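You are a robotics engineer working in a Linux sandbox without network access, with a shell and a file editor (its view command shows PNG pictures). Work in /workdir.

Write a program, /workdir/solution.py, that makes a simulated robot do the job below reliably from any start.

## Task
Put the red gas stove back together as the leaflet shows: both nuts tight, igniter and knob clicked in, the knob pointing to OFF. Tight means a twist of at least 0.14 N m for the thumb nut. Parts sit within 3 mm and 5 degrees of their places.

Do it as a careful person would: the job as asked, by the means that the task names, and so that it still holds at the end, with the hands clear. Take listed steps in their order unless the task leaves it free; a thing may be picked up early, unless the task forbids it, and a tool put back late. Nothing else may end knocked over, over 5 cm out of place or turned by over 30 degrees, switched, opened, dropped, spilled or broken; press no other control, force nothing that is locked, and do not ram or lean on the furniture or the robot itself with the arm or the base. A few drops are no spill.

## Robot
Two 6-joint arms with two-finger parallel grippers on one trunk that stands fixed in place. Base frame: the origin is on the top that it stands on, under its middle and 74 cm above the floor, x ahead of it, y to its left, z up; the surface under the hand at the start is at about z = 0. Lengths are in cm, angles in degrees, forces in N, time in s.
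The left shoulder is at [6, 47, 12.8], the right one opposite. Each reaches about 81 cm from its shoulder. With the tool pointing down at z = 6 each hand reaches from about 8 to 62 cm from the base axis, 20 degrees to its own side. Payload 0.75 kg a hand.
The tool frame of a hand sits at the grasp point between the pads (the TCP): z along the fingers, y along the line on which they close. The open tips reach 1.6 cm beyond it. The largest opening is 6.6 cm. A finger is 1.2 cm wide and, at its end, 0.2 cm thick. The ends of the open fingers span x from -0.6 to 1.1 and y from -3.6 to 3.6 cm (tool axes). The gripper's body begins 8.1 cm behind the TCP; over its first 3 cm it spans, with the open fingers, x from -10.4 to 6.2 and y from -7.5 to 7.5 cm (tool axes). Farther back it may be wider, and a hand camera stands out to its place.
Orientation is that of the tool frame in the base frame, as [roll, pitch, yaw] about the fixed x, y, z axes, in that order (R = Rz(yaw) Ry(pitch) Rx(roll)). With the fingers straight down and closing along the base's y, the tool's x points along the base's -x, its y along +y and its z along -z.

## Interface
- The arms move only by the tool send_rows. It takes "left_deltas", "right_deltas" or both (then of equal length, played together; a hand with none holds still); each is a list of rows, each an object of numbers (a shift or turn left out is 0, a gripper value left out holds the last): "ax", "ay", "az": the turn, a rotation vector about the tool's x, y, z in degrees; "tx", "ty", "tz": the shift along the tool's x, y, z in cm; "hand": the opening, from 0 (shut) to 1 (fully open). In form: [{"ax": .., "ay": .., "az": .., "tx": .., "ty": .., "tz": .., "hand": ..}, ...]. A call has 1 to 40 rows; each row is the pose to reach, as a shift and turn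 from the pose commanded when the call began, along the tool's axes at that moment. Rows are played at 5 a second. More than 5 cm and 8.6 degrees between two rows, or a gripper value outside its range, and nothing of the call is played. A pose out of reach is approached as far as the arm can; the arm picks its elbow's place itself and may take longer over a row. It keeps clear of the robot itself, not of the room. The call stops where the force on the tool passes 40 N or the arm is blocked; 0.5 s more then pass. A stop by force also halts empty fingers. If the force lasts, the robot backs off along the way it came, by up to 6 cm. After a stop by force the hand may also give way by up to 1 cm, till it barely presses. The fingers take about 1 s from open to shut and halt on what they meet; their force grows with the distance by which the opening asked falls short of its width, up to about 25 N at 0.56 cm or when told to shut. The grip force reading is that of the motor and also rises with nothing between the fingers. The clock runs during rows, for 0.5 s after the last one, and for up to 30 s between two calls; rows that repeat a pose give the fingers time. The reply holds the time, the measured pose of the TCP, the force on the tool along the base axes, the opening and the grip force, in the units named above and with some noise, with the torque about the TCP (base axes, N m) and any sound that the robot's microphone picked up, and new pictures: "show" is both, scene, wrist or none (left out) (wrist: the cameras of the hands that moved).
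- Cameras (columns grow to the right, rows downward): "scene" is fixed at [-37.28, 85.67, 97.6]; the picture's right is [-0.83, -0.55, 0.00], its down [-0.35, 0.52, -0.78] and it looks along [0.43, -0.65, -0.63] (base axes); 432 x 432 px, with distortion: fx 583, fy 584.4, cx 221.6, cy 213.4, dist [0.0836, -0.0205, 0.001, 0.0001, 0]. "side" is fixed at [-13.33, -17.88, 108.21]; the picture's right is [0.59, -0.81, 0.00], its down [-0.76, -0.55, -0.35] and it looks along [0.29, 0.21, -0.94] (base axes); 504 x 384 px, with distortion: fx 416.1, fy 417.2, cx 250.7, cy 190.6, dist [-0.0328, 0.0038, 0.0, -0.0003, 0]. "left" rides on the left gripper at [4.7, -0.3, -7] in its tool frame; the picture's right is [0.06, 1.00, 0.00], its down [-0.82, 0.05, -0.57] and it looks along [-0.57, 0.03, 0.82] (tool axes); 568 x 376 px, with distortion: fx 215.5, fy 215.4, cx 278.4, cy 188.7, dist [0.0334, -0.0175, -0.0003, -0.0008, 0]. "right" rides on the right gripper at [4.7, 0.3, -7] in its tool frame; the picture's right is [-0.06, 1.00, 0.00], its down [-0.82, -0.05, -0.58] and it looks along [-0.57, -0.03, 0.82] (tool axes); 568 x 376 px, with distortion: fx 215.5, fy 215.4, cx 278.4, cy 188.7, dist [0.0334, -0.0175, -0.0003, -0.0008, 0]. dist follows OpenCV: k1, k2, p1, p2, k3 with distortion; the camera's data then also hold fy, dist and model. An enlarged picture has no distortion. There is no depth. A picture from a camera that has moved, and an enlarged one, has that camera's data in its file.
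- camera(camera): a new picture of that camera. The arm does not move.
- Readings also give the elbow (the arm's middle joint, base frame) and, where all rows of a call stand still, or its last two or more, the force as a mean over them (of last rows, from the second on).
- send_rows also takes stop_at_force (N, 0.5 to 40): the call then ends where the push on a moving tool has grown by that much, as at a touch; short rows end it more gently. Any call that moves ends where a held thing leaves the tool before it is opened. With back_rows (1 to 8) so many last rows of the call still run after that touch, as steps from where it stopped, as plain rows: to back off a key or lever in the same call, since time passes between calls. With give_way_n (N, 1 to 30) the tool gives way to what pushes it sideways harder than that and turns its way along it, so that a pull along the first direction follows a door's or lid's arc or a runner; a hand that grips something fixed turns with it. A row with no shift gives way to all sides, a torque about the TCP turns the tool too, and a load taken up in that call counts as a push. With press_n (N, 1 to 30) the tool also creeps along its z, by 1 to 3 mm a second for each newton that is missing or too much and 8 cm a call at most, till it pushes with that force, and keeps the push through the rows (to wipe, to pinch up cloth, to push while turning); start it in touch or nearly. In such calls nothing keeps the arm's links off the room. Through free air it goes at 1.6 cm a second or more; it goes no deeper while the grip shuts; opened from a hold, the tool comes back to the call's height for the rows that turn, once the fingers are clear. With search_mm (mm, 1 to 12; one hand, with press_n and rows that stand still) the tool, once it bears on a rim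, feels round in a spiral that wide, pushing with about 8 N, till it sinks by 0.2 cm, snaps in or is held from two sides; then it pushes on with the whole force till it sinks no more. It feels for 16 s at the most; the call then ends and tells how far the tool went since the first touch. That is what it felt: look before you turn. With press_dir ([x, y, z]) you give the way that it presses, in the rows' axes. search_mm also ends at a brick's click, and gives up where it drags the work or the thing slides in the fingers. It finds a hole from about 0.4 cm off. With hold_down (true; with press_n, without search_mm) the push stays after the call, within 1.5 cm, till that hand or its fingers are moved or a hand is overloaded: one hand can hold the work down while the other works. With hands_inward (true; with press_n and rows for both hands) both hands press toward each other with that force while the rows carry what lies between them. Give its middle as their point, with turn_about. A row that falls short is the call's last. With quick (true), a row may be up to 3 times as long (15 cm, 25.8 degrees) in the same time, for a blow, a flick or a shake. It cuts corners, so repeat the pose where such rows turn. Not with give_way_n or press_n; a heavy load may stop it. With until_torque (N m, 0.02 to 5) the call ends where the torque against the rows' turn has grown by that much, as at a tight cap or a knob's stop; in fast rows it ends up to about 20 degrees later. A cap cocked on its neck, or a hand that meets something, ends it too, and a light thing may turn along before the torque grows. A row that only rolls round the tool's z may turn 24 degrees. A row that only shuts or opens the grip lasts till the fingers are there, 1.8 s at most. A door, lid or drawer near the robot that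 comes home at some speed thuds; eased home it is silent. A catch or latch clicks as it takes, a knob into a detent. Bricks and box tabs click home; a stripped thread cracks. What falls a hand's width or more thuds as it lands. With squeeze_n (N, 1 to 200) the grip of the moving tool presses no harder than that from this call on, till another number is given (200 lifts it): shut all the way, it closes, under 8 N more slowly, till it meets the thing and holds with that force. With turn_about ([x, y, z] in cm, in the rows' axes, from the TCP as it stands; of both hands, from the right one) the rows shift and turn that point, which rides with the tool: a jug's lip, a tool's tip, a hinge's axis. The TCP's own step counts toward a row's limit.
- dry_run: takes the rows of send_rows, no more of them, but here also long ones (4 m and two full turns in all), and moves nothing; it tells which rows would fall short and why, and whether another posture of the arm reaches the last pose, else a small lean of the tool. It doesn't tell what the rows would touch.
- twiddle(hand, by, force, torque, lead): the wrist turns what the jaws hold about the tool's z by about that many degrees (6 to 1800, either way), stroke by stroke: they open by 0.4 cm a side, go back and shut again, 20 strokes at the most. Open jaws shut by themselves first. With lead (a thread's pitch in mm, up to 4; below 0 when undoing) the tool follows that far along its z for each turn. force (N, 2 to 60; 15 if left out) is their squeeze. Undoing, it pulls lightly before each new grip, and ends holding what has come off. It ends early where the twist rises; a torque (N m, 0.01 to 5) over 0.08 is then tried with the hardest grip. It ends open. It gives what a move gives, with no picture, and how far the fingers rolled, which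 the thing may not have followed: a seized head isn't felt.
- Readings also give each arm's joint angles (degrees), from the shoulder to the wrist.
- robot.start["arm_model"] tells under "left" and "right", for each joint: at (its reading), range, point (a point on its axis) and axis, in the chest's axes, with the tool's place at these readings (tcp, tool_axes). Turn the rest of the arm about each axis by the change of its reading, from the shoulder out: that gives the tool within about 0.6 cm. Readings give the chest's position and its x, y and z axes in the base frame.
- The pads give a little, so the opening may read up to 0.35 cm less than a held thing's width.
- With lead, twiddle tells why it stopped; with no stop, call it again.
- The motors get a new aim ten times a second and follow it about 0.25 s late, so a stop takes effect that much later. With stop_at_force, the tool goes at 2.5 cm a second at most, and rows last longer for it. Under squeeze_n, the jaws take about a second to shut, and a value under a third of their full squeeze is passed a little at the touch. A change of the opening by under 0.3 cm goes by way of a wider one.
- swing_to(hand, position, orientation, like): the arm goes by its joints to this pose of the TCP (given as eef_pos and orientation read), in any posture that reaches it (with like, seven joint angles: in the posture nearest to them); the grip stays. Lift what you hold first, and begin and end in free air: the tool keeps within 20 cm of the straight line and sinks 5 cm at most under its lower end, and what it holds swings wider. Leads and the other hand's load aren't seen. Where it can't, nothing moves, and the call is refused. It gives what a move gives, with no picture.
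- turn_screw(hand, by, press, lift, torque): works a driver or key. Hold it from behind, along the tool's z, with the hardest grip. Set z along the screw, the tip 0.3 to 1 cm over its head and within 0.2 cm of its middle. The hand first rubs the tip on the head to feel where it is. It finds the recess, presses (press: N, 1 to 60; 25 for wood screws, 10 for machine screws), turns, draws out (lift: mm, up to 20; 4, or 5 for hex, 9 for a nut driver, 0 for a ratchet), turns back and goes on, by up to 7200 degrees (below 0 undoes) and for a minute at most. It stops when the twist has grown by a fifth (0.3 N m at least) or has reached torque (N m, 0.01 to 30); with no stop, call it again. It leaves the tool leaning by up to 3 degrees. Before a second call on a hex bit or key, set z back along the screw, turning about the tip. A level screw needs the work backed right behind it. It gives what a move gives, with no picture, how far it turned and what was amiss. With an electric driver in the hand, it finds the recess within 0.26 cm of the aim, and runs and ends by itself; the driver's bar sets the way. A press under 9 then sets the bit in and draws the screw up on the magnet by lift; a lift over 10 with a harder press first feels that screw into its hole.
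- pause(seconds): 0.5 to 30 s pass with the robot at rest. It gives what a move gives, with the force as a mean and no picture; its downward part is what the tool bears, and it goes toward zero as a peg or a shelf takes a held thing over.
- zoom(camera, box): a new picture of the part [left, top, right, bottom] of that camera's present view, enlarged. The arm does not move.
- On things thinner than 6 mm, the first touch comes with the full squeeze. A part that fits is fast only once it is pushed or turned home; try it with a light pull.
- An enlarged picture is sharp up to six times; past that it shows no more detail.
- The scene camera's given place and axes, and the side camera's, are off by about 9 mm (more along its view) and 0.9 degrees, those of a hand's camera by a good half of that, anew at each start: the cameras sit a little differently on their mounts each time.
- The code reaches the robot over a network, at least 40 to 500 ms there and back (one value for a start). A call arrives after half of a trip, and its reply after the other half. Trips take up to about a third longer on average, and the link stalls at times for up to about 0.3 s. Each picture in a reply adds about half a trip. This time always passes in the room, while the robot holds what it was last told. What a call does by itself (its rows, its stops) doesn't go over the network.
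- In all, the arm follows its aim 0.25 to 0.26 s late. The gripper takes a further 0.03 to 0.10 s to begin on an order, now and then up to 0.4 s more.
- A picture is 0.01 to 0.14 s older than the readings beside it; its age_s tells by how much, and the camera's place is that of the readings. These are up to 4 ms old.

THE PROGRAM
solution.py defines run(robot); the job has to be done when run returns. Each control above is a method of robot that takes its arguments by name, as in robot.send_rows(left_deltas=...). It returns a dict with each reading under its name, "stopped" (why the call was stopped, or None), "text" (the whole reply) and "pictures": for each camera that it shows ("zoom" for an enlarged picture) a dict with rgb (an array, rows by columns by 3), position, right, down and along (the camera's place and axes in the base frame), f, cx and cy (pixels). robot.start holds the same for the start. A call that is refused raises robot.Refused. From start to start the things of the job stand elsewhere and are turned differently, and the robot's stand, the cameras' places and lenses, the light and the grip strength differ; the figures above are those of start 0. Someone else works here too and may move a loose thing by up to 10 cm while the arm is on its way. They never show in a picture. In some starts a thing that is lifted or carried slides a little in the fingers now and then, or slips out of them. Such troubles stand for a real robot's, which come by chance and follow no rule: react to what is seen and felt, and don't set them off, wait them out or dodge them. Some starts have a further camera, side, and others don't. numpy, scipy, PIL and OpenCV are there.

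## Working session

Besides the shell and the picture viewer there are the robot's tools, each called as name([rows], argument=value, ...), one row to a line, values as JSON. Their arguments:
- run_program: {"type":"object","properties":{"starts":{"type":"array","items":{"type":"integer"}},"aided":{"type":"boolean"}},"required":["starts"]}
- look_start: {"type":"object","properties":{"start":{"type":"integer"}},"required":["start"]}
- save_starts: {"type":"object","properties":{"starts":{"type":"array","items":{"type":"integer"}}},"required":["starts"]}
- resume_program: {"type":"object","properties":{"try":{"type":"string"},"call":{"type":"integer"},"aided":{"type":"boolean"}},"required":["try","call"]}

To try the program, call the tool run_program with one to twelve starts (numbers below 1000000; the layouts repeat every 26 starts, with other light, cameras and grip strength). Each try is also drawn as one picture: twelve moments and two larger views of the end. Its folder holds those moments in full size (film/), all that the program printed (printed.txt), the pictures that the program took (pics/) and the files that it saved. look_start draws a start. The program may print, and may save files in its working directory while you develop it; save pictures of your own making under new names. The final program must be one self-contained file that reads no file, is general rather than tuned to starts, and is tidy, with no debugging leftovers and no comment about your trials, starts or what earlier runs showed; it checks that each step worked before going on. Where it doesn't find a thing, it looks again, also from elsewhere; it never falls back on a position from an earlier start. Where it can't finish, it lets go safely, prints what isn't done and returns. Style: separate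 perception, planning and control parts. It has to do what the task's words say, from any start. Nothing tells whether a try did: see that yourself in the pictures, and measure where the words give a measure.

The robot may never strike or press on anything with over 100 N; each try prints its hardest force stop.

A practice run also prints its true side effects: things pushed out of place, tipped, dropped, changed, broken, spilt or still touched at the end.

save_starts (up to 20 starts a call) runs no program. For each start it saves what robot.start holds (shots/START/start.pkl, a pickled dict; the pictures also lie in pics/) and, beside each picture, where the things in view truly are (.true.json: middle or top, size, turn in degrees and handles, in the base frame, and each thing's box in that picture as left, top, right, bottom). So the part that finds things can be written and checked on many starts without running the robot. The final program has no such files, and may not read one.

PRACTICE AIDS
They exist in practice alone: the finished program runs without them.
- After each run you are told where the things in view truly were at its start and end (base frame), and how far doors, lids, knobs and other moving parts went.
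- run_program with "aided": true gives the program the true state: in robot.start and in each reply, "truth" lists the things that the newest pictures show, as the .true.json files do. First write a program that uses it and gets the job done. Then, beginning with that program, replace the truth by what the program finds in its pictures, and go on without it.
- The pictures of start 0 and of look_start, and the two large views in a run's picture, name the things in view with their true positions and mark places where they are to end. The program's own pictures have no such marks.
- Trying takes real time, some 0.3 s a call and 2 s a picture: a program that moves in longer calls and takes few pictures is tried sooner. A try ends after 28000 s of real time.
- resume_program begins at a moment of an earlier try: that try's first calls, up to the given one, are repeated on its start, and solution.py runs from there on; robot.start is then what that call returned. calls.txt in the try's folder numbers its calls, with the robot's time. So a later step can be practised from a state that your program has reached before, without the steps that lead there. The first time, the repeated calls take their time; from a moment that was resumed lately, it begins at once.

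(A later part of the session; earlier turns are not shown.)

```bash
cd /workdir && cat src/80_skills.py src/90_job.py
```

```text
# ======================================================================================
# Control: looking round, taking and putting
# ======================================================================================

class Fitter:
    """Both arms at work on the scene."""

    def __init__(self, robot):
        self.arms = [Arm(robot, side) for side in ('left', 'right')]
        self.scene = Scene([arm.chain.shoulder for arm in self.arms])
        self.sight = Sight(self.scene)
        self.album = []

    # ---- going about ----

    def load(self, arm):
        return next((thing for thing in self.scene.things if thing.holder is arm), None)

    def go(self, arm, goal, **options):
        thing = self.load(arm)
        points = apply(thing.local, thing.kind.skin) if thing else None
        arm.follow(plan_way(arm, drawn_in(arm, goal), self.scene.obstacles(thing), points), **options)

    def park(self, arm):
        goal = outpost(arm, arm.sign * 15, 25, 22)
        if distance(arm.frame[:3, 3], goal[:3, 3]) > 3:
            self.go(arm, goal)

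    def call_up(self, arm):
        """Gets the other arm out of this one's way."""
        for other in self.arms:
            if other is not arm:
                self.park(other)

    # ---- looking round ----

    def snap(self, arm):
        """Adds the picture that came with the last move to the album."""
        self.album.append((arm, arm.joints.copy(), arm.reply['pictures'][arm.side]))

    def views(self, first=0):
        return [arm.view(picture, joints, FULL_OPENING) for arm, joints, picture in self.album[first:]]

    def pan(self, arm, bearings, radius, height, lean):
        """Takes pictures round the arm's stand; bearings count outward."""
        for bearing in bearings:
            goal = outpost(arm, arm.sign * bearing, radius, height, lean)
            self.go(arm, backed_off(arm, goal, self.scene.obstacles()), opening=FULL_OPENING, show='wrist')
            self.snap(arm)

    def survey(self):
        """Draws both hands in and takes the first pictures."""
        for arm in self.arms:
            arm.swing(arm.solve(outpost(arm, arm.joints[0], 16, 28, -10)))
        for arm in self.arms:
            self.pan(arm, *PANS[0])
            arm.table = table_tone([picture for owner, _, picture in self.album if owner is arm])

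    def calibrate(self, arm, stove):
        """Calibrates an arm on views of the stove; gives the stove's pose as this arm sees it."""
        self.call_up(arm)
        guess, sightings = stove.frame, []
        offset = guess[:3, 3] - arm.chain.shoulder
        pictures = [picture for owner, _, picture in self.album if owner is arm]
        arm.mount = find_fingers(pictures, arm.mount, FULL_OPENING)[0]
        for back, height, lean, roll in CALIBRATION_POSES:
            goal = outpost(arm, heading(offset), np.hypot(*offset[:2]) - back, height, lean, roll)
            self.go(arm, backed_off(arm, goal, self.scene.obstacles()), show='wrist')
            self.snap(arm)
            pictures.append(self.album[-1][2])
            view = arm.look()
            fit = spot_stove(view, guess)
            if fit.support > 0.5:
                sightings.append((arm.joints.copy(), inverse(view.frame) @ fit.frame, fit))
                guess = shift(z=-fit.frame[2, 3]) @ levelled(fit.frame)
            if len(sightings) == 4:
                mount, finger_fit = find_fingers(pictures, arm.mount, FULL_OPENING)
                arm.offsets, arm.mount, guess, _ = calibrate(arm.chain, mount, finger_fit, sightings, guess)
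                return levelled(guess)
        raise Trouble(f'the {arm.side} camera does not make out the stove')

    def take_bearings(self):
        """Finds the stove and the leaflet, and calibrates both arms so that they agree on where the stove is."""
        stove, leaflet = Thing(CASE, np.eye(4)), Thing(LEAFLET, np.eye(4))
        views = self.views()
        for thing, middle, half in ((stove, (32, 0), (34, 40)), (leaflet, (52, 0), (24, 40))):
            self.sight.search(views, thing, middle, half, least=0)
            self.scene.things.append(thing)
        seen = [self.calibrate(arm, stove) for arm in self.arms]
        stove.put(blend(*seen, 0.5))
        for arm, frame in zip(self.arms, seen):
            arm.rebase(stove.frame @ inverse(frame))
        self.sight.search(self.views(), leaflet, (52, 0), (24, 40), least=0)

    def find_parts(self):
        """Finds the loose parts, the rack with the prongs and the board with the igniter."""
        views = self.views()
        for kind in (PLATE, RACK, BOARD, BODY, RING, CAP, KNOB, NUT, NUT):
            thing = Thing(kind, np.eye(4))
            contents = {RACK: [Thing(PRONG, place, thing) for place in PRONGS_IN_RACK],
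                        BOARD: [Thing(IGNITER, IGNITER_IN_BOARD, thing)]}.get(kind, [])
            self.scene.things += [thing, *contents]
            if not self.sight.search(views, thing, least=0.15):
                self.hunt(thing)

    def hunt(self, thing):
        """Looks for a thing all over the table, in ever wider rings."""
        first = len(self.album)
        for pan in PANS[::-1]:
            for arm in sorted(self.arms, key=lambda arm: arm is not nearest(self.arms, thing.frame)):
                if self.load(arm) is None:
                    self.call_up(arm)
                    self.pan(arm, *pan)
                    if self.sight.search(self.views(first), thing):
                        return
        if not self.sight.search(self.views(first), thing, least=0.1):
            raise DeadEnd(f'the {thing.kind.name} is nowhere to be seen')

    # ---- taking ----

    def hover(self, arm, thing, grasp):
        """Brings the open hand over a thing."""
        goal, gape = thing.frame @ grasp, thing.kind.gape
        height = headroom(apply(goal, finger_points(thing.kind.width / 2)), self.scene.bodies(), 1.5)
        self.go(arm, raised(goal, height), opening=gape, show='wrist')

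    def check_on(self, arm, thing):
        """Corrects the pose of a thing under the hand; tells whether it is there."""
        view, root = arm.look(), thing.root
        found = self.track_root(view, root)
        if found and thing is not root:
            found = self.sight.track(view, thing, 0.1, 0.1, 0.3, 2, reach=4)
        if found and thing.kind is KNOB:
            self.sight.read_pointer(view, thing)
        return found

    def track_root(self, view, thing):
        """Corrects the pose of a thing that stands on the table; tells whether it is there."""
        if thing.kind is not CASE:
            return self.sight.track(view, thing, 0.6, 0.15, 0.3, 8, step=0.6, least=0.5)
        before = thing.local
        thing.put(levelled(before))
        found = self.sight.track(view, thing, 0.4, 0.2, 0.5, 1, reach=12, step=0.5, least=0.45)
        if not found:
            thing.put(before)
        return found

    def look_round(self, arm, thing):
        """Looks for a thing near where it was last seen, from higher up."""
        root, place, first = thing.root, thing.root.middle, len(self.album)
        arm = min(self.arms, key=lambda other: (self.load(other) is not None, other is not arm))
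        offset = place - arm.chain.shoulder
        self.call_up(arm)
        for back, height, lean, roll in SEARCH_POSES:
            goal = outpost(arm, heading(offset), max(np.hypot(*offset[:2]) - back, 15), height, lean, roll)
            self.go(arm, backed_off(arm, goal, self.scene.obstacles()), opening=FULL_OPENING, show='wrist')
            self.snap(arm)
            if self.sight.search(self.views(first), root, place[:2], np.full(2, 14 + root.kind.size), least=0.33):
                return
        self.hunt(root)

    def take(self, thing, move):
        """Grasps a thing as planned and lifts it; gives False if it turns out to lie otherwise."""
        arm, kind = move.arm, thing.kind
        self.call_up(arm)
        thing.put(move.source, thing.holder)
        self.hover(arm, thing, move.grasp)
        if not self.check_on(arm, thing):
            self.sight.refuted.append((thing.root.kind, thing.root.frame))
            self.look_round(arm, thing)
            return False
        if distance(thing.frame[:3, 3], move.source[:3, 3]) > 1.5 or angle_between(thing.frame, move.source) > 15:
            return False
        arm.move(thing.frame @ move.grasp, 0.8)
        for _ in range(2):
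            arm.settle(thing.frame @ move.grasp, kind.pad, 0.07, (-0.15, 0.15))
            self.sight.track(self.close_up(arm, thing), thing, 0.15, 0.05, 0.3, 3, least=0.3)
            error = arm.error(thing.frame @ move.grasp, kind.pad)
            if np.hypot(*error[:2]) < 0.13 and abs(error[2]) < 0.2:
                break
        arm.grip(0)
        if not arm.holds(kind):
            self.let_go(arm, kind)
            raise Trouble(f'the fingers did not close on the {kind.name}')
        thing.put(thing.frame, arm)
        thing.local[1, 3] += (thing.kind.pad - apply(thing.local, apply(move.grasp, kind.pad)))[1]
        arm.rise(headroom(apply(thing.frame, kind.skin), self.scene.bodies(thing), 1.0) + 0.5, 0.4)
        return True

    def close_up(self, arm, thing, *points):
        return arm.zoom(np.vstack([apply(thing.frame, thing.kind.skin), *points]))

    def let_go(self, arm, kind):
        arm.grip(kind.gape)
        tool = arm.frame
        height = headroom(apply(tool, finger_points(arm.opening)), self.scene.bodies(), 1.5)
        arm.rise(max(height, 3), show='wrist')

    # ---- putting ----

    def approach(self, arm, thing, seat):
        """Brings the held thing over its seat; gives the seat, turned as it suits the arm, and whether it is seen."""
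        kind, grasp = thing.kind, inverse(thing.local)
        frame = best_seating(arm, kind, seat, grasp, self.scene.obstacles(thing))[1]
        seat = replace(seat, local=seat.local @ inverse(seat.frame) @ frame)
        height = headroom(apply(frame, kind.skin), self.scene.bodies(thing), 1.8)
        self.call_up(arm)
        self.go(arm, raised(frame, max(height, seat.depth + 2.5)) @ grasp, show='wrist')
        return seat, self.sight_seat(arm, thing, seat)

    def put(self, arm, thing, seat):
        """Lowers the held thing into its seat, and keeps hold of it."""
        turned, seen = self.approach(arm, thing, seat)
        if not seen:
            self.look_round(arm, seat.holder)
            turned, _ = self.approach(arm, thing, seat)

        def goal(height, peck):
            return turned.frame @ shift(*np.multiply(peck, seat.peck), height) @ inverse(thing.local)

        arm.sounds.clear()
        for peck in PECKS:
            arm.move(goal(seat.depth + 0.45, peck), 0.8, show='wrist')
            self.sight_seat(arm, thing, seat)
            foot = thing.local[:3, 3]
            arm.settle(goal(seat.depth + 0.45, peck), foot, 0.2, (-0.2, 0.3))
            arm.land(goal(max(seat.depth - 0.3, 0), peck), foot)
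            if self.push_home(arm, goal(0, peck), foot, seat):
                return
            arm.rise(0.4)
        raise Trouble(f'the {thing.kind.name} does not go into its place')

    @staticmethod
    def push_home(arm, goal, foot, seat):
        """Sinks the foot of a held thing to the goal; presses harder only on what is in its guide and has to click."""
        height = arm.sink(goal, foot)
        for force in (5, 10, 14, 20):
            if 'heard: snap' in arm.sounds if seat.clicks else height < 0.15:
                return True
            if force > 5 and not (seat.clicks and height < seat.depth - 0.25):
                break
            arm.press(force, foot)
            height = arm.error(goal, foot)[2]
        return 'heard: snap' in arm.sounds if seat.clicks else height < max(0.4 * seat.depth, 0.2)

    def sight_seat(self, arm, thing, seat):
        """Measures the held thing and its seat anew; tells whether the seat was seen."""
        if not arm.holds(thing.kind):
            raise Trouble(f'the {thing.kind.name} is no longer in the hand')
        view = arm.look()
        seen = seat.holder is None or self.track_root(view, seat.holder.root)
        if seen and seat.holder and seat.holder.kind is PLATE:
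            self.sight.track(view, seat.holder, 0.05, 0.03, 0.1, 0.4, least=0.55, reach=4)
        if not self.sight.track_held(self.close_up(arm, thing, seat.frame[:3, 3]), thing):
            raise Trouble(f'the {thing.kind.name} does not lie in the hand as it should')
        return seen

    def screw_down(self, arm, nut, seat):
        """Turns a nut, stroke by stroke, till it has twice in a row resisted with the twist of a tight one."""
        start, wrist, gape = inverse(seat.frame) @ arm.frame, arm.joints[5], nut.kind.width + 0.65
        start[:2, 3] -= apply(start, nut.kind.pad)[:2]
        turned = resisted = 0
        for stroke in range(MOST_STROKES):
            angle = STROKE / 2 if resisted else STROKE
            resisted = resisted + 1 if arm.roll(angle, 0, until_torque=TIGHT) else 0
            turned += 0 if resisted else angle
            nut.put(seat.frame @ shift(z=-min(PITCH * turned / 360, seat.thread)), seat.holder)
            if resisted == 2:
                arm.roll(wrist + STROKE / 2 - arm.command[5], gape)
                return
            check = stroke % 4 == 0 or resisted or not arm.holds(nut.kind)
            arm.roll(wrist - arm.command[5], gape, show='wrist' if check else 'none')
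            if check:
                self.track_root(arm.look(), nut.root)
                off, askew = self.sight.misfit(self.close_up(arm, nut), nut)
                if turned < 360 and (off > 0.5 or askew > 12):
                    raise Trouble('the nut has come off its stud')
                arm.settle(nut.frame @ start, nut.kind.pad, 0.08, (-0.2, 0.2), tries=3)
        raise DeadEnd('a nut does not get tight')

    def release(self, arm, thing, seat):
        """Lets go of a thing in its seat; tells whether it is seen to sit there."""
        spin = yaw_of(inverse(seat.frame) @ thing.frame)
        thing.put(seat.frame @ shift(z=-seat.thread) @ turn(z=spin), seat.holder)
        self.let_go(arm, thing.kind)
        if seat.holder is None:
            return self.check_on(arm, thing)
        self.track_root(arm.look(), thing.root)
        view = self.close_up(arm, thing)
        off, askew = self.sight.misfit(view, thing)
        self.sight.track(view, thing, 0.1, 0.02, 0.3, 2, reach=4)
        return off < 0.6 and askew < 9

    def bring(self, thing, seat, spare_seats=()):
        """Moves a thing to its seat, by way of a stop if need be; gives the arm, which still holds it there."""
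        for _ in range(8):
            move = plan_step(self.scene, self.arms, thing, seat, spare_seats)
            if move is None:
                raise Trouble(f'no way to move the {thing.kind.name}')
            if self.take(thing, move):
                self.put(move.arm, thing, move.seat)
                if move.seat is seat:
                    return move.arm
                self.release(move.arm, thing, move.seat)
        raise Trouble(f'the {thing.kind.name} keeps getting away')

    def recover(self, thing, home):
        """After trouble: empties the hand, and finds out where the thing is."""
        arm = thing.holder
        if arm not in self.arms:
            arm = nearest(self.arms, thing.frame)
        elif arm.holds(thing.kind):
            arm.rise(headroom(apply(thing.frame, thing.kind.skin), self.scene.bodies(thing), 1.0) + 0.5)
            seat = table_stops(self.scene, thing, [arm])[0] if thing.kind.stands else home
            self.put(arm, thing, seat)
            self.release(arm, thing, seat)
            return
        else:
            thing.put(shift(*thing.middle[:2]))
            self.let_go(arm, thing.kind)
        self.look_round(arm, thing)

    def install(self, thing, seat, spare_seats=()):
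        """Fits a thing in its seat, and tries again where that goes wrong."""
        home = Seat(thing.holder, thing.local.copy(), 1.1)
        for attempt in range(5):
            try:
                if attempt:
                    self.recover(thing, home)
                arm = self.bring(thing, seat, spare_seats)
                if seat.thread:
                    self.screw_down(arm, thing, seat)
                if self.release(arm, thing, seat) or seat.thread:
                    return
                raise Trouble(f'the {thing.kind.name} does not sit right')
            except Trouble as trouble:
                print(f'Trouble: {trouble}.')
                if seat.thread and thing.holder is seat.holder:
                    raise DeadEnd('nut')
        raise DeadEnd(f'the {thing.kind.name} could not be fitted')


# ======================================================================================
# The job
# ======================================================================================

STEPS = ['igniter', 'burner body', 'first nut', 'second nut', 'drip plate', 'flame ring', 'burner cap',
         'first prong', 'second prong', 'third prong', 'fourth prong', 'knob']


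def leaflet_steps(scene, arms):
    """Yields (thing, seat, spare seats) in the order of the leaflet."""
    stove, body, plate, ring = (scene.one(kind) for kind in (CASE, BODY, PLATE, RING))
    yield scene.one(IGNITER), Seat(stove, shift(*SOCKET, SOCKET_TOP - 1.0), 1.0, clicks=True), ()
    yield body, Seat(stove, shift(z=BRACKET), 0.94), ()

    studs = [Seat(stove, shift(*stud, STUD_TOP - 0.15), 0.15, thread=0.5, lean=0) for stud in STUDS]
    for nut, stud in best_pairing(scene, arms, scene.all(NUT), studs):
        yield nut, stud, ()

    yield plate, Seat(stove, shift(z=LEDGE), 0.6, (0.15, 0.15)), ()
    yield ring, Seat(body, shift(z=4.22), 0.6, (0.12, 0.12)), ()
    yield scene.one(CAP), Seat(ring, shift(z=1.14), 0.6, (0.12, 0.12)), ()

    shoulder = nearest(arms, scene.one(RACK).frame).chain.shoulder
    slots = sorted((Seat(plate, slot @ shift(z=PLATE_TOP), 1.22, (0.17, 0.1)) for slot in SLOTS),
                   key=lambda slot: -distance(slot.frame[:3, 3], shoulder))
    for number, prong in enumerate(scene.all(PRONG)):
        yield prong, slots[number], slots[number + 1:]

    yield scene.one(KNOB), Seat(stove, shift(*SHAFT, RIM + 0.1) @ turn(z=-90), 1.05, clicks=True), ()


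def run(robot):
    fitter, left_to_do = Fitter(robot), list(STEPS)
    try:
        fitter.survey()
        fitter.take_bearings()
        fitter.find_parts()
        for step in leaflet_steps(fitter.scene, fitter.arms):
            fitter.install(*step)
            left_to_do.pop(0)
    except (Trouble, DeadEnd, robot.Refused) as trouble:
        print(f'Giving up: {trouble}. Not fitted: {", ".join(left_to_do)}.')
    else:
        print('The stove is put together.')
    for arm in fitter.arms:
        fitter.park(arm)
```

```bash
cd /workdir && cat src/45_sight.py src/35_find.py src/30_edges.py
```

```text
# ======================================================================================
# Perception: keeping the scene up to date
# ======================================================================================

TABLE_TOP = (28, 0), (44, 72)  # middle and half size of where things may be


class Sight:
    """Finds things in views and keeps their poses in step with what the views show."""

    def __init__(self, scene):
        self.scene = scene
        self.refuted = []  # (kind, pose) of what a closer look did not bear out

    def whole(self, thing):
        """The solids of a thing with all that rides on it, and the other bodies."""
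        riders = [other for other in self.scene.things if other.rides_on(thing)]
        solids = thing.kind.solids + [solid.moved(inverse(thing.frame) @ rider.frame)
                                      for rider in riders for solid in rider.kind.solids]
        return solids, self.scene.obstacles(thing, *riders)

    def rivals(self, views, thing, middle, half, count=4):
        """(quality, pose) of the likeliest places of a thing on this part of the table, the best first."""
        solids, others = self.whole(thing)
        kind, large = thing.kind, thing.kind.size > 30
        chart = Chart(views, others, middle, half, 1.0 if large else 0.5)
        found = []
        for rest in (np.eye(4), *kind.lying):
            upright = rest[2, 2] > 0.9
            period = kind.period if upright else 360
            yaws = (-10, 0, 10) if kind is LEAFLET else np.arange(0, period or 1, 10 if kind.size > 6 else 30)
            for _, place in chart.candidates(solids, rest, list(yaws), period, count):
                quality, frame = verify(views, solids, place, others, 16 if large else 6)
                frame = slid(place, shift(z=place[2, 3] - frame[2, 3]) @ frame)
                found.append((quality * (1 if upright else 0.7) * self.credit(kind, frame, others), frame))
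        return sorted(found, key=lambda entry: -entry[0])

    def credit(self, kind, frame, others):
        """How credible a place is: not where something else is, and hardly where the thing was missed."""
        middle = apply(frame, kind.middle)
        if kind.size < 30 and least_gap(middle[None], others, 0.6) < min(0.6, middle[2]):
            return 0.0
        return 0.5 ** sum(other is kind and distance(apply(place, kind.middle), middle) < 1.5
                          for other, place in self.refuted)

    def search(self, views, thing, middle=TABLE_TOP[0], half=TABLE_TOP[1], least=0.28):
        """Looks for a thing on the table; tells whether it is there."""
        quality, frame = self.rivals(views, thing, middle, half)[0]
        if quality >= least:
            thing.put(frame)
        return quality >= least

    def fit(self, view, thing, pivot, spread, shifts=((0, 0, 0),), reach=10.0):
        """Fits a thing from these shifts of its pose; shifts and spread are along the axes of the pivot."""
        solids, others = self.whole(thing)
        start = thing.frame
        starts = [pivot @ pose(move) @ inverse(pivot) @ start for move in shifts]
        if thing.kind is NUT and view.enlarged:
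            solids, starts = KNURLED, [frame @ turn(z=angle) for frame in starts for angle in (0, 4, 8)]
        fit = best_fit([view], solids, starts, spread, others, reach, pivot=inverse(start) @ pivot)
        if not thing.kind.period:
            fit.frame = fit.frame @ turn(z=-rotation_vector(inverse(start) @ fit.frame)[2])
        return fit

    def track(self, view, thing, across, height, tilt, yaw, least=0.4, step=0.0, reach=10.0):
        """Moves a resting thing to where the view shows it, given these doubts; tells whether it is there."""
        shifts = [frame[:3, 3] for frame in around(np.eye(4), step)] if step else [np.zeros(3)]
        pivot = pose(apply(thing.frame, thing.kind.middle * UP))
        fit = self.fit(view, thing, pivot, (across, across, height, tilt, tilt, yaw), shifts, reach)
        if fit.support < least or fit.points < 12:
            return False
        thing.put(fit.frame if thing.kind is CASE else slid(thing.frame, fit.frame), thing.holder)
        return True

    def track_held(self, view, thing, least=0.3):
        """Corrects the pose of a thing in the hand, where it can slide and turn between the pads."""
        pivot = thing.holder.frame @ pose(thing.kind.pad)
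        fit = self.fit(view, thing, pivot, (0.1, 0.06, 0.1, 1.0, 2.0, 2.0))
        if fit.support < 0.5:
            shifts = [(x, 0, z) for x in (0, -0.3, 0.3) for z in (0, 0.4)]
            wide = self.fit(view, thing, pivot, (0.3, 0.06, 0.3, 1.5, 8.0, 2.0), shifts, 16)
            if wide.support > fit.support + 0.08:
                fit = wide
        if fit.support >= least:
            thing.put(fit.frame, thing.holder)
        return fit.support >= least

    def misfit(self, view, thing):
        """How far, and by how many degrees, a resting thing is seen to be from its pose."""
        fit = self.fit(view, thing, pose(thing.middle), (0.2, 0.2, 0.4, 3, 3, 3))
        if fit.support < 0.4:
            return np.inf, np.inf
        return distance(apply(fit.frame, thing.kind.middle), thing.middle), angle_between(fit.frame, thing.frame)

    def read_pointer(self, view, knob):
        """Turns the knob's pose by half a turn if its white mark is at the other end."""
        marks = [[(end * x, 0, 2.8) for x in np.linspace(0.5, 1.3, 9)] for end in (1, -1)]
        ahead, behind = view.colours(view.project(apply(knob.frame, marks))).mean((1, 2))
        if behind > ahead:
            knob.local = knob.local @ turn(z=180)


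# ======================================================================================
# Perception: finding things by their colours
# ======================================================================================

# For each paint its tone less the table's, and how far that varies.
TONES = {
    'table': ((-0.1, 0.0, 0.0), (0.5, 0.07, 0.07)), 'red': ((-0.85, 1.3, 0.4), (0.6, 0.3, 0.25)),
    'steel': ((0.0, 0.23, 0.19), (0.4, 0.08, 0.09)), 'cast': ((-0.4, 0.21, 0.17), (0.45, 0.08, 0.09)),
    'floor': ((-0.95, 0.44, 0.43), (0.35, 0.17, 0.15)), 'black': ((-1.25, 0.25, 0.23), (0.42, 0.15, 0.2)),
    'brass': ((-0.45, 0.38, 1.2), (0.5, 0.1, 0.33)), 'wood': ((-0.4, 0.46, 0.77), (0.4, 0.09, 0.2)),
    'white': ((0.1, 0.23, 0.17), (0.5, 0.15, 0.1)),
}


def table_tone(pictures):
    """The tone of the table top: the bluest wide surface in these pictures."""
    tones = np.concatenate([tone(picture['rgb'][:180:4, ::4].astype(float)).reshape(-1, 3) for picture in pictures])
    blueness = -tones[:, 1:].sum(1)
    return np.median(tones[np.abs(blueness - np.percentile(blueness, 88)) < 0.05], axis=0)


def paint_shares(view, pixels):
    """How well each paint matches at these pixels, from 0 to 1."""
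    column, row = np.moveaxis(np.clip(np.rint(pixels), 0, view.size - 1).astype(int), -1, 0)
    tones = tone(view.smooth[row, column]) - view.table
    shares = np.full((*tones.shape[:-1], len(PAINTS)), 0.5, np.float32)
    for name, (mean, spread) in TONES.items():
        likeness = 1.6 * np.exp(-0.5 * (((tones - mean) / spread) ** 2).sum(-1))
        shares[..., PAINT_NAMES.index(name)] = np.minimum(likeness, 1)
    return shares


def pixel_grid(low, high, step):
    return np.stack(np.meshgrid(*(np.arange(a, b, step) for a, b in zip(low, high))), -1)


class Chart:
    """What paint the views show over a level grid, at any height, where nothing known is in the way."""

    def __init__(self, views, known, middle, half, step):
        self.step, self.layers, self.sources = step, {}, []
        self.cells = pixel_grid(np.subtract(middle, half), np.add(middle, half), step)
        for view in views:
            pixels = pixel_grid((1.5, 1.5), view.size + 2, 4)
            depth, _, _, owner = cast_rays([*view.fingers, *known], view.frame[:3, 3], view.rays(pixels).reshape(-1, 3))
            hidden = np.where(owner >= 0, depth, np.inf).reshape(pixels.shape[:2]).astype(np.float32)
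            if view.shares is None:
                view.shares = paint_shares(view, pixel_grid((0, 0), view.size, 1))
            self.sources.append((view, view.shares, cv2.erode(hidden, np.ones((3, 3)))))

    def layer(self, height):
        if height not in self.layers:
            points = np.dstack([self.cells, np.full(self.cells.shape[:2], height)])
            total = np.full((*points.shape[:2], 1), 1e-12, np.float32)
            sums = total * np.r_[0.6, np.full(len(PAINTS) - 1, 0.15)].astype(np.float32)
            for view, shares, hidden in self.sources:
                pixels = view.project(points)
                seen = np.nonzero(view.holds(pixels, 1))
                column, row = np.rint(pixels[seen]).astype(int).T
                span = np.linalg.norm(points[seen] - view.frame[:3, 3], axis=1)
                free = hidden[row // 4, column // 4] > span + 3
                weight = (free * ((view.frame[2, 3] - height) / span ** 3) ** 2)[:, None]
                total[seen] += weight
                sums[seen] += weight * shares[row, column]
            self.layers[height] = np.ascontiguousarray(np.moveaxis(sums / total, 2, 0))
        return self.layers[height]

    def mean(self, points, paints):
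        """For each cell, how well these points match their paints when their origin lies on it."""
        rows, columns = self.cells.shape[:2]
        total = np.zeros((rows, columns), np.float32)
        for (x, y), z, paint in zip(np.rint(points[:, :2] / self.step).astype(int), points[:, 2], paints):
            if abs(x) < columns and abs(y) < rows:
                part = self.layer(float(np.rint(z / 0.8) * 0.8))[paint]
                total[max(-y, 0):rows - max(y, 0), max(-x, 0):columns - max(x, 0)] += (
                    part[max(y, 0):rows + min(y, 0), max(x, 0):columns + min(x, 0)])
        return total / len(points)

    def candidates(self, solids, rest, yaws, period, count):
        """(score, pose) of the places where a body in this resting pose matches best."""
        skin = apply(rest, np.concatenate([solid.skin(1.0) for solid in solids]))
        low, high = skin.min(0)[:2], skin.max(0)[:2]
        step = np.sqrt(np.prod(high - low)) / 11
        gap = 0.6 + 0.25 * min(skin[:, 2].max(), 6)
        flat = pixel_grid(low - gap - 2 * step, high + gap + 2 * step, step)
        ground, eye = np.c_[flat.reshape(-1, 2), np.zeros(flat.size // 2)], 1e4 * UP
        rays = unit(ground - eye)
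        depth, paint, _, owner = cast_rays([(solids, rest)], eye, rays)
        tops = eye + depth[:, None] * rays
        inside = np.flatnonzero((owner == 0) & (tops[:, 2] < 10))
        away = step * cv2.distanceTransform((owner < 0).reshape(flat.shape[:2]).astype(np.uint8), cv2.DIST_L2, 5)
        outside = np.flatnonzero((away > gap) & (away < gap + 1.5 * step))
        outside = outside[::len(outside) // 40 + 1]
        scores = np.array([self.mean(apply(turn(z=yaw), tops[inside]), paint[inside])
                           * self.mean(apply(turn(z=yaw), ground[outside]), 0 * outside) ** 2 for yaw in yaws])
        found = []
        for _ in range(count):
            best = np.unravel_index(scores.argmax(), scores.shape)
            place = self.cells[best[1:]]
            found.append((float(scores[best]), shift(*place) @ turn(z=yaws[best[0]]) @ rest))
            near = np.linalg.norm(self.cells - place, axis=2) < max(4 * step, 2.0)
            alike = np.abs(wrap(np.subtract(yaws, yaws[best[0]]), period or 360)) < 35
            scores[alike[:, None, None] & near] = 0
        return found


def coverage(view, solids, frame, others):
    """How many pixels a body covers in a view, and how well they match its paints."""
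    corners = view.project(apply(frame, np.concatenate([solid.skin(3.0) for solid in solids])))
    low, high = np.clip([corners.min(0), corners.max(0)], 0, view.size - 1)
    if (high - low).min() < 2:
        return 0.0, 0.0
    step = max(np.sqrt(np.prod(high - low)) / 30, 1)
    pixels = pixel_grid(low, high, step).reshape(-1, 2)
    _, paint, _, owner = cast_rays([(solids, frame), *view.fingers, *others], view.frame[:3, 3], view.rays(pixels))
    own = np.flatnonzero(owner == 0)
    if len(own) < 4:
        return 0.0, 0.0
    return len(own) * step ** 2, float(paint_shares(view, pixels[own])[np.arange(len(own)), paint[own]].mean())


def verify(views, solids, start, known, reach=6.0):
    """Fits a body that lies on the table in the two views that show most of it; rates it from 0 to 1."""
    views = sorted(views, key=lambda view: -coverage(view, solids, start, known)[0])[:2]
    lying = pose(axes=start[:3, :3].T)
    fit = fit_pose(views, solids, start, (1, 1, 0.1, 0.3, 0.3, 10), known, reach, pivot=lying)
    areas, shares = np.array([coverage(view, solids, fit.frame, known) for view in views]).T
    return fit.support * (areas @ shares) / (areas.sum() + 20), fit.frame
# ======================================================================================
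# Perception: fitting a solid's edges to pictures
# ======================================================================================

class View:
    """A picture, the pose of its camera (x right, y down, z along), the fingers in it and the table's tone."""

    def __init__(self, picture, frame=None, fingers=(), table=None):
        self.fingers, self.table, self.shares = list(fingers), table, None
        self.rgb = np.ascontiguousarray(picture['rgb'])
        self.smooth = cv2.GaussianBlur(self.rgb.astype(np.float32), (0, 0), 0.6)
        self.size = np.array(self.rgb.shape[1::-1])
        self.focal = np.array([picture['f'], picture.get('fy', picture['f'])], float)
        self.enlarged = self.focal[0] > 450
        self.centre = np.array([picture['cx'], picture['cy']], float)
        self.lens = np.asarray(picture.get('dist', np.zeros(5)), float)
        left, _, right = np.linalg.svd(np.c_[picture['right'], picture['down'], picture['along']])
        self.read_frame = pose(picture['position'], left @ right)
        self.frame = self.read_frame if frame is None else frame

    def distort(self, flat):
        k1, k2, p1, p2, k3 = self.lens
        x, y = flat[..., 0], flat[..., 1]
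        square = np.minimum(x * x + y * y, 3.0)
        gain = 1 + square * (k1 + square * (k2 + square * k3))
        return np.stack([x * gain + 2 * p1 * x * y + p2 * (square + 2 * x * x),
                         y * gain + 2 * p2 * x * y + p1 * (square + 2 * y * y)], -1)

    def project(self, points):
        local = apply(inverse(self.frame), points)
        flat = np.where(local[..., 2:] > 0.5, local[..., :2] / np.maximum(local[..., 2:], 0.5), 99.0)
        return self.distort(flat) * self.focal + self.centre

    def rays(self, pixels):
        wanted = (np.asarray(pixels, float) - self.centre) / self.focal
        flat = wanted.copy()
        for _ in range(6):
            flat += wanted - self.distort(flat)
        return unit(np.concatenate([flat, np.ones_like(flat[..., :1])], -1)) @ self.frame[:3, :3].T

    def on_plane(self, pixels, height):
        """Where the rays through these pixels meet the level plane at that height."""
        rays, eye = self.rays(pixels), self.frame[:3, 3]
        return eye + rays * ((height - eye[2]) / np.minimum(rays[..., 2:], -1e-3))

    def holds(self, pixels, margin=0.0):
        return ((pixels >= margin) & (pixels <= self.size - 1 - margin)).all(-1)

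    def colours(self, pixels):
        """Colours at a two-dimensional array of pixels."""
        return cv2.remap(self.smooth, pixels.astype(np.float32), None, cv2.INTER_CUBIC,
                         borderMode=cv2.BORDER_REPLICATE)


def tone(colours):
    """Brightness and two hues on a logarithmic scale, so that differences ignore exposure."""
    red, green, blue = np.moveaxis(np.log(np.maximum(colours, 0) + 20.0), -1, 0)
    return np.stack([(red + green + blue) / 3, red - green, green - blue], -1)


class Trace:
    """The visible edges of one body in one view, with the colour step expected across each."""

    def __init__(self, view, solids, frame, others, spacing=5.0):
        self.view = view
        eye = view.frame[:3, 3]
        local_eye = apply(inverse(frame), eye)
        scale = np.median([distance(solid.centre, local_eye) for solid in solids]) / view.focal[0]
        self.step = spacing * scale
        pieces = [piece for solid in solids if solid.traced for piece in solid.outline(local_eye, self.step)]
        sharp, tangents, points = (np.concatenate(column) for column in zip(*pieces))
        edge = np.concatenate([np.full(len(piece[0]), n) for n, piece in enumerate(pieces)])
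        index = np.flatnonzero(view.holds(view.project(apply(frame, sharp)), 4))
        world = apply(frame, sharp[index])
        pixels = view.project(world)
        along = unit(view.project(world + 0.01 * tangents[index] @ frame[:3, :3].T) - pixels)
        across = np.c_[-along[:, 1], along[:, 0]]
        rays = np.concatenate([unit(world - eye), view.rays(pixels + 1.3 * across),
                               view.rays(pixels - 1.3 * across)])
        depth, paint, normal, owner = (np.split(column, 3) for column in
                                       cast_rays([(solids, frame), *view.fingers, *others], eye, rays))
        keep = depth[0] > np.linalg.norm(world - eye, axis=1) - 0.06
        keep &= (owner[1] == 0) | (owner[2] == 0)
        keep &= (paint[1] != paint[2]) | (np.abs(normal[1] - normal[2])[:, 2] > 0.4)
        keep &= ~(np.isin(paint[1], DARK) & np.isin(paint[2], DARK) & (owner[1] != owner[2]))
        sides = [tone(PAINT_COLOURS[paint[n]] * (0.5 + 0.5 * np.clip(normal[n][:, 2:], 0, 1))) for n in (1, 2)]
        self.index, self.edge = index[keep], edge[index[keep]]
        self.points, self.tangents = points[self.index], tangents[self.index]
        self.expected = (sides[0] - sides[1])[keep]
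        unknown = PAINT_NAMES.index('unknown')
        self.open_minded = ((paint[1] == unknown) | (paint[2] == unknown))[keep]

    def search(self, frame, reach):
        """Looks across each edge for colour steps, and rates how well each fits the expected one."""
        world = apply(frame, self.points)
        self.anchor = self.view.project(world)
        along = unit(self.view.project(world + 0.01 * self.tangents @ frame[:3, :3].T) - self.anchor)
        self.across = np.c_[-along[:, 1], along[:, 0]]
        offsets = np.arange(-reach - 2.5, reach + 2.6, 0.5)
        line = self.anchor[:, None] + offsets[:, None] * self.across[:, None]
        profile = sum(self.view.colours(line + side * along[:, None]) for side in (-1.2, 0, 1.2)) / 3
        slope = np.linalg.norm(profile[:, 2:] - profile[:, :-2], axis=2)[:, 2:-2]
        before, peak, after = slope[:, :-2], slope[:, 1:-1], slope[:, 2:]
        tones = tone(profile)
        step = tones[:, 8:] - tones[:, :-8]
        expected = self.expected[:, None]
        share = (step[..., 1:] * expected[..., 1:]).sum(2) / ((expected[..., 1:] ** 2).sum(2) + 1e-3)
        hue_error = np.linalg.norm(step[..., 1:] - np.clip(share, 0.45, 1.8)[..., None] * expected[..., 1:], axis=2)
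        hue_error /= 0.2 + 0.25 * np.linalg.norm(expected[..., 1:], axis=2) + 0.15 * np.abs(step[..., 0])
        light = step[..., 0] * np.sign(expected[..., 0])
        light_error = np.maximum(0.6 * np.abs(expected[..., 0]) - 0.2 - light, 0) / 0.35
        likeness = np.where(self.open_minded[:, None], 0.7, np.exp(-hue_error ** 2 - light_error ** 2))
        strength = np.tanh(np.linalg.norm(step, axis=2) / 0.35) * np.tanh(np.maximum(peak - 2.5, 0) / 12)
        is_peak = (peak >= before) & (peak > after) & self.view.holds(line[:, 4:-4], 2)
        self.merit = np.where(is_peak, likeness * strength, 0)
        self.offsets = offsets[4:-4] + 0.25 * (before - after) / np.minimum(before - 2 * peak + after, -1e-6)

    def position(self, frame):
        return ((self.view.project(apply(frame, self.points)) - self.anchor) * self.across).sum(1)

    def match(self, frame, width):
        """For each point the offset to the likeliest step near it, and that step's weight."""
        gaps = self.offsets - self.position(frame)[:, None]
        weights = self.merit / (1 + (gaps / width) ** 2) ** 2
        rows, best = np.arange(len(gaps)), weights.argmax(1)
        return np.where(weights[rows, best] > 0, gaps[rows, best], 0), weights[rows, best]


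@dataclass
class Fit:
    frame: np.ndarray
    support: float
    points: int
    information: np.ndarray
    traces: list = field(default_factory=list)


def fit_pose(views, solids, start, spread, others=(), reach=8.0, pivot=np.eye(4)):
    """Moves a body from start till its edges lie on those in the views.

    spread is the doubt about start: shifts along and turns about the axes of the body's pivot frame.
    Support is the share of its visible edges that the pictures bear out.
    """
    prior = np.diag(1 / np.asarray(spread, float) ** 2)
    back = inverse(pivot)

    def placed(vector):
        return start @ pivot @ from_vector(vector) @ back

    state, information, traces = np.zeros(6), prior, []
    stages = [reach / 2 ** n for n in range(8) if reach / 2 ** n > 3.5] + [3.0, 2.0]
    for stage in stages:
        traces = [Trace(view, solids, placed(state), others) for view in views]
        traces = [trace for trace in traces if len(trace.points) > 3]
        if not traces:
            return Fit(start, 0.0, 0, prior)
        slopes = []
        for trace in traces:
            trace.search(placed(state), np.ceil(stage))
            slopes.append(np.stack([trace.position(placed(state + 0.01 * axis)) / 0.01 for axis in np.eye(6)], 1))
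        slopes = np.concatenate(slopes)
        for width in np.geomspace(stage, max(stage / 3, 0.8), 5):
            gaps, weights = map(np.concatenate, zip(*(trace.match(placed(state), width) for trace in traces)))
            weighted = slopes.T * weights
            information = weighted @ slopes + prior
            state = state + np.linalg.solve(information, weighted @ gaps - prior @ state)
    weights = np.concatenate([trace.match(placed(state), 1.5)[1] for trace in traces])
    return Fit(placed(state), float((weights > 0.15).mean()), len(weights), information, traces)
```

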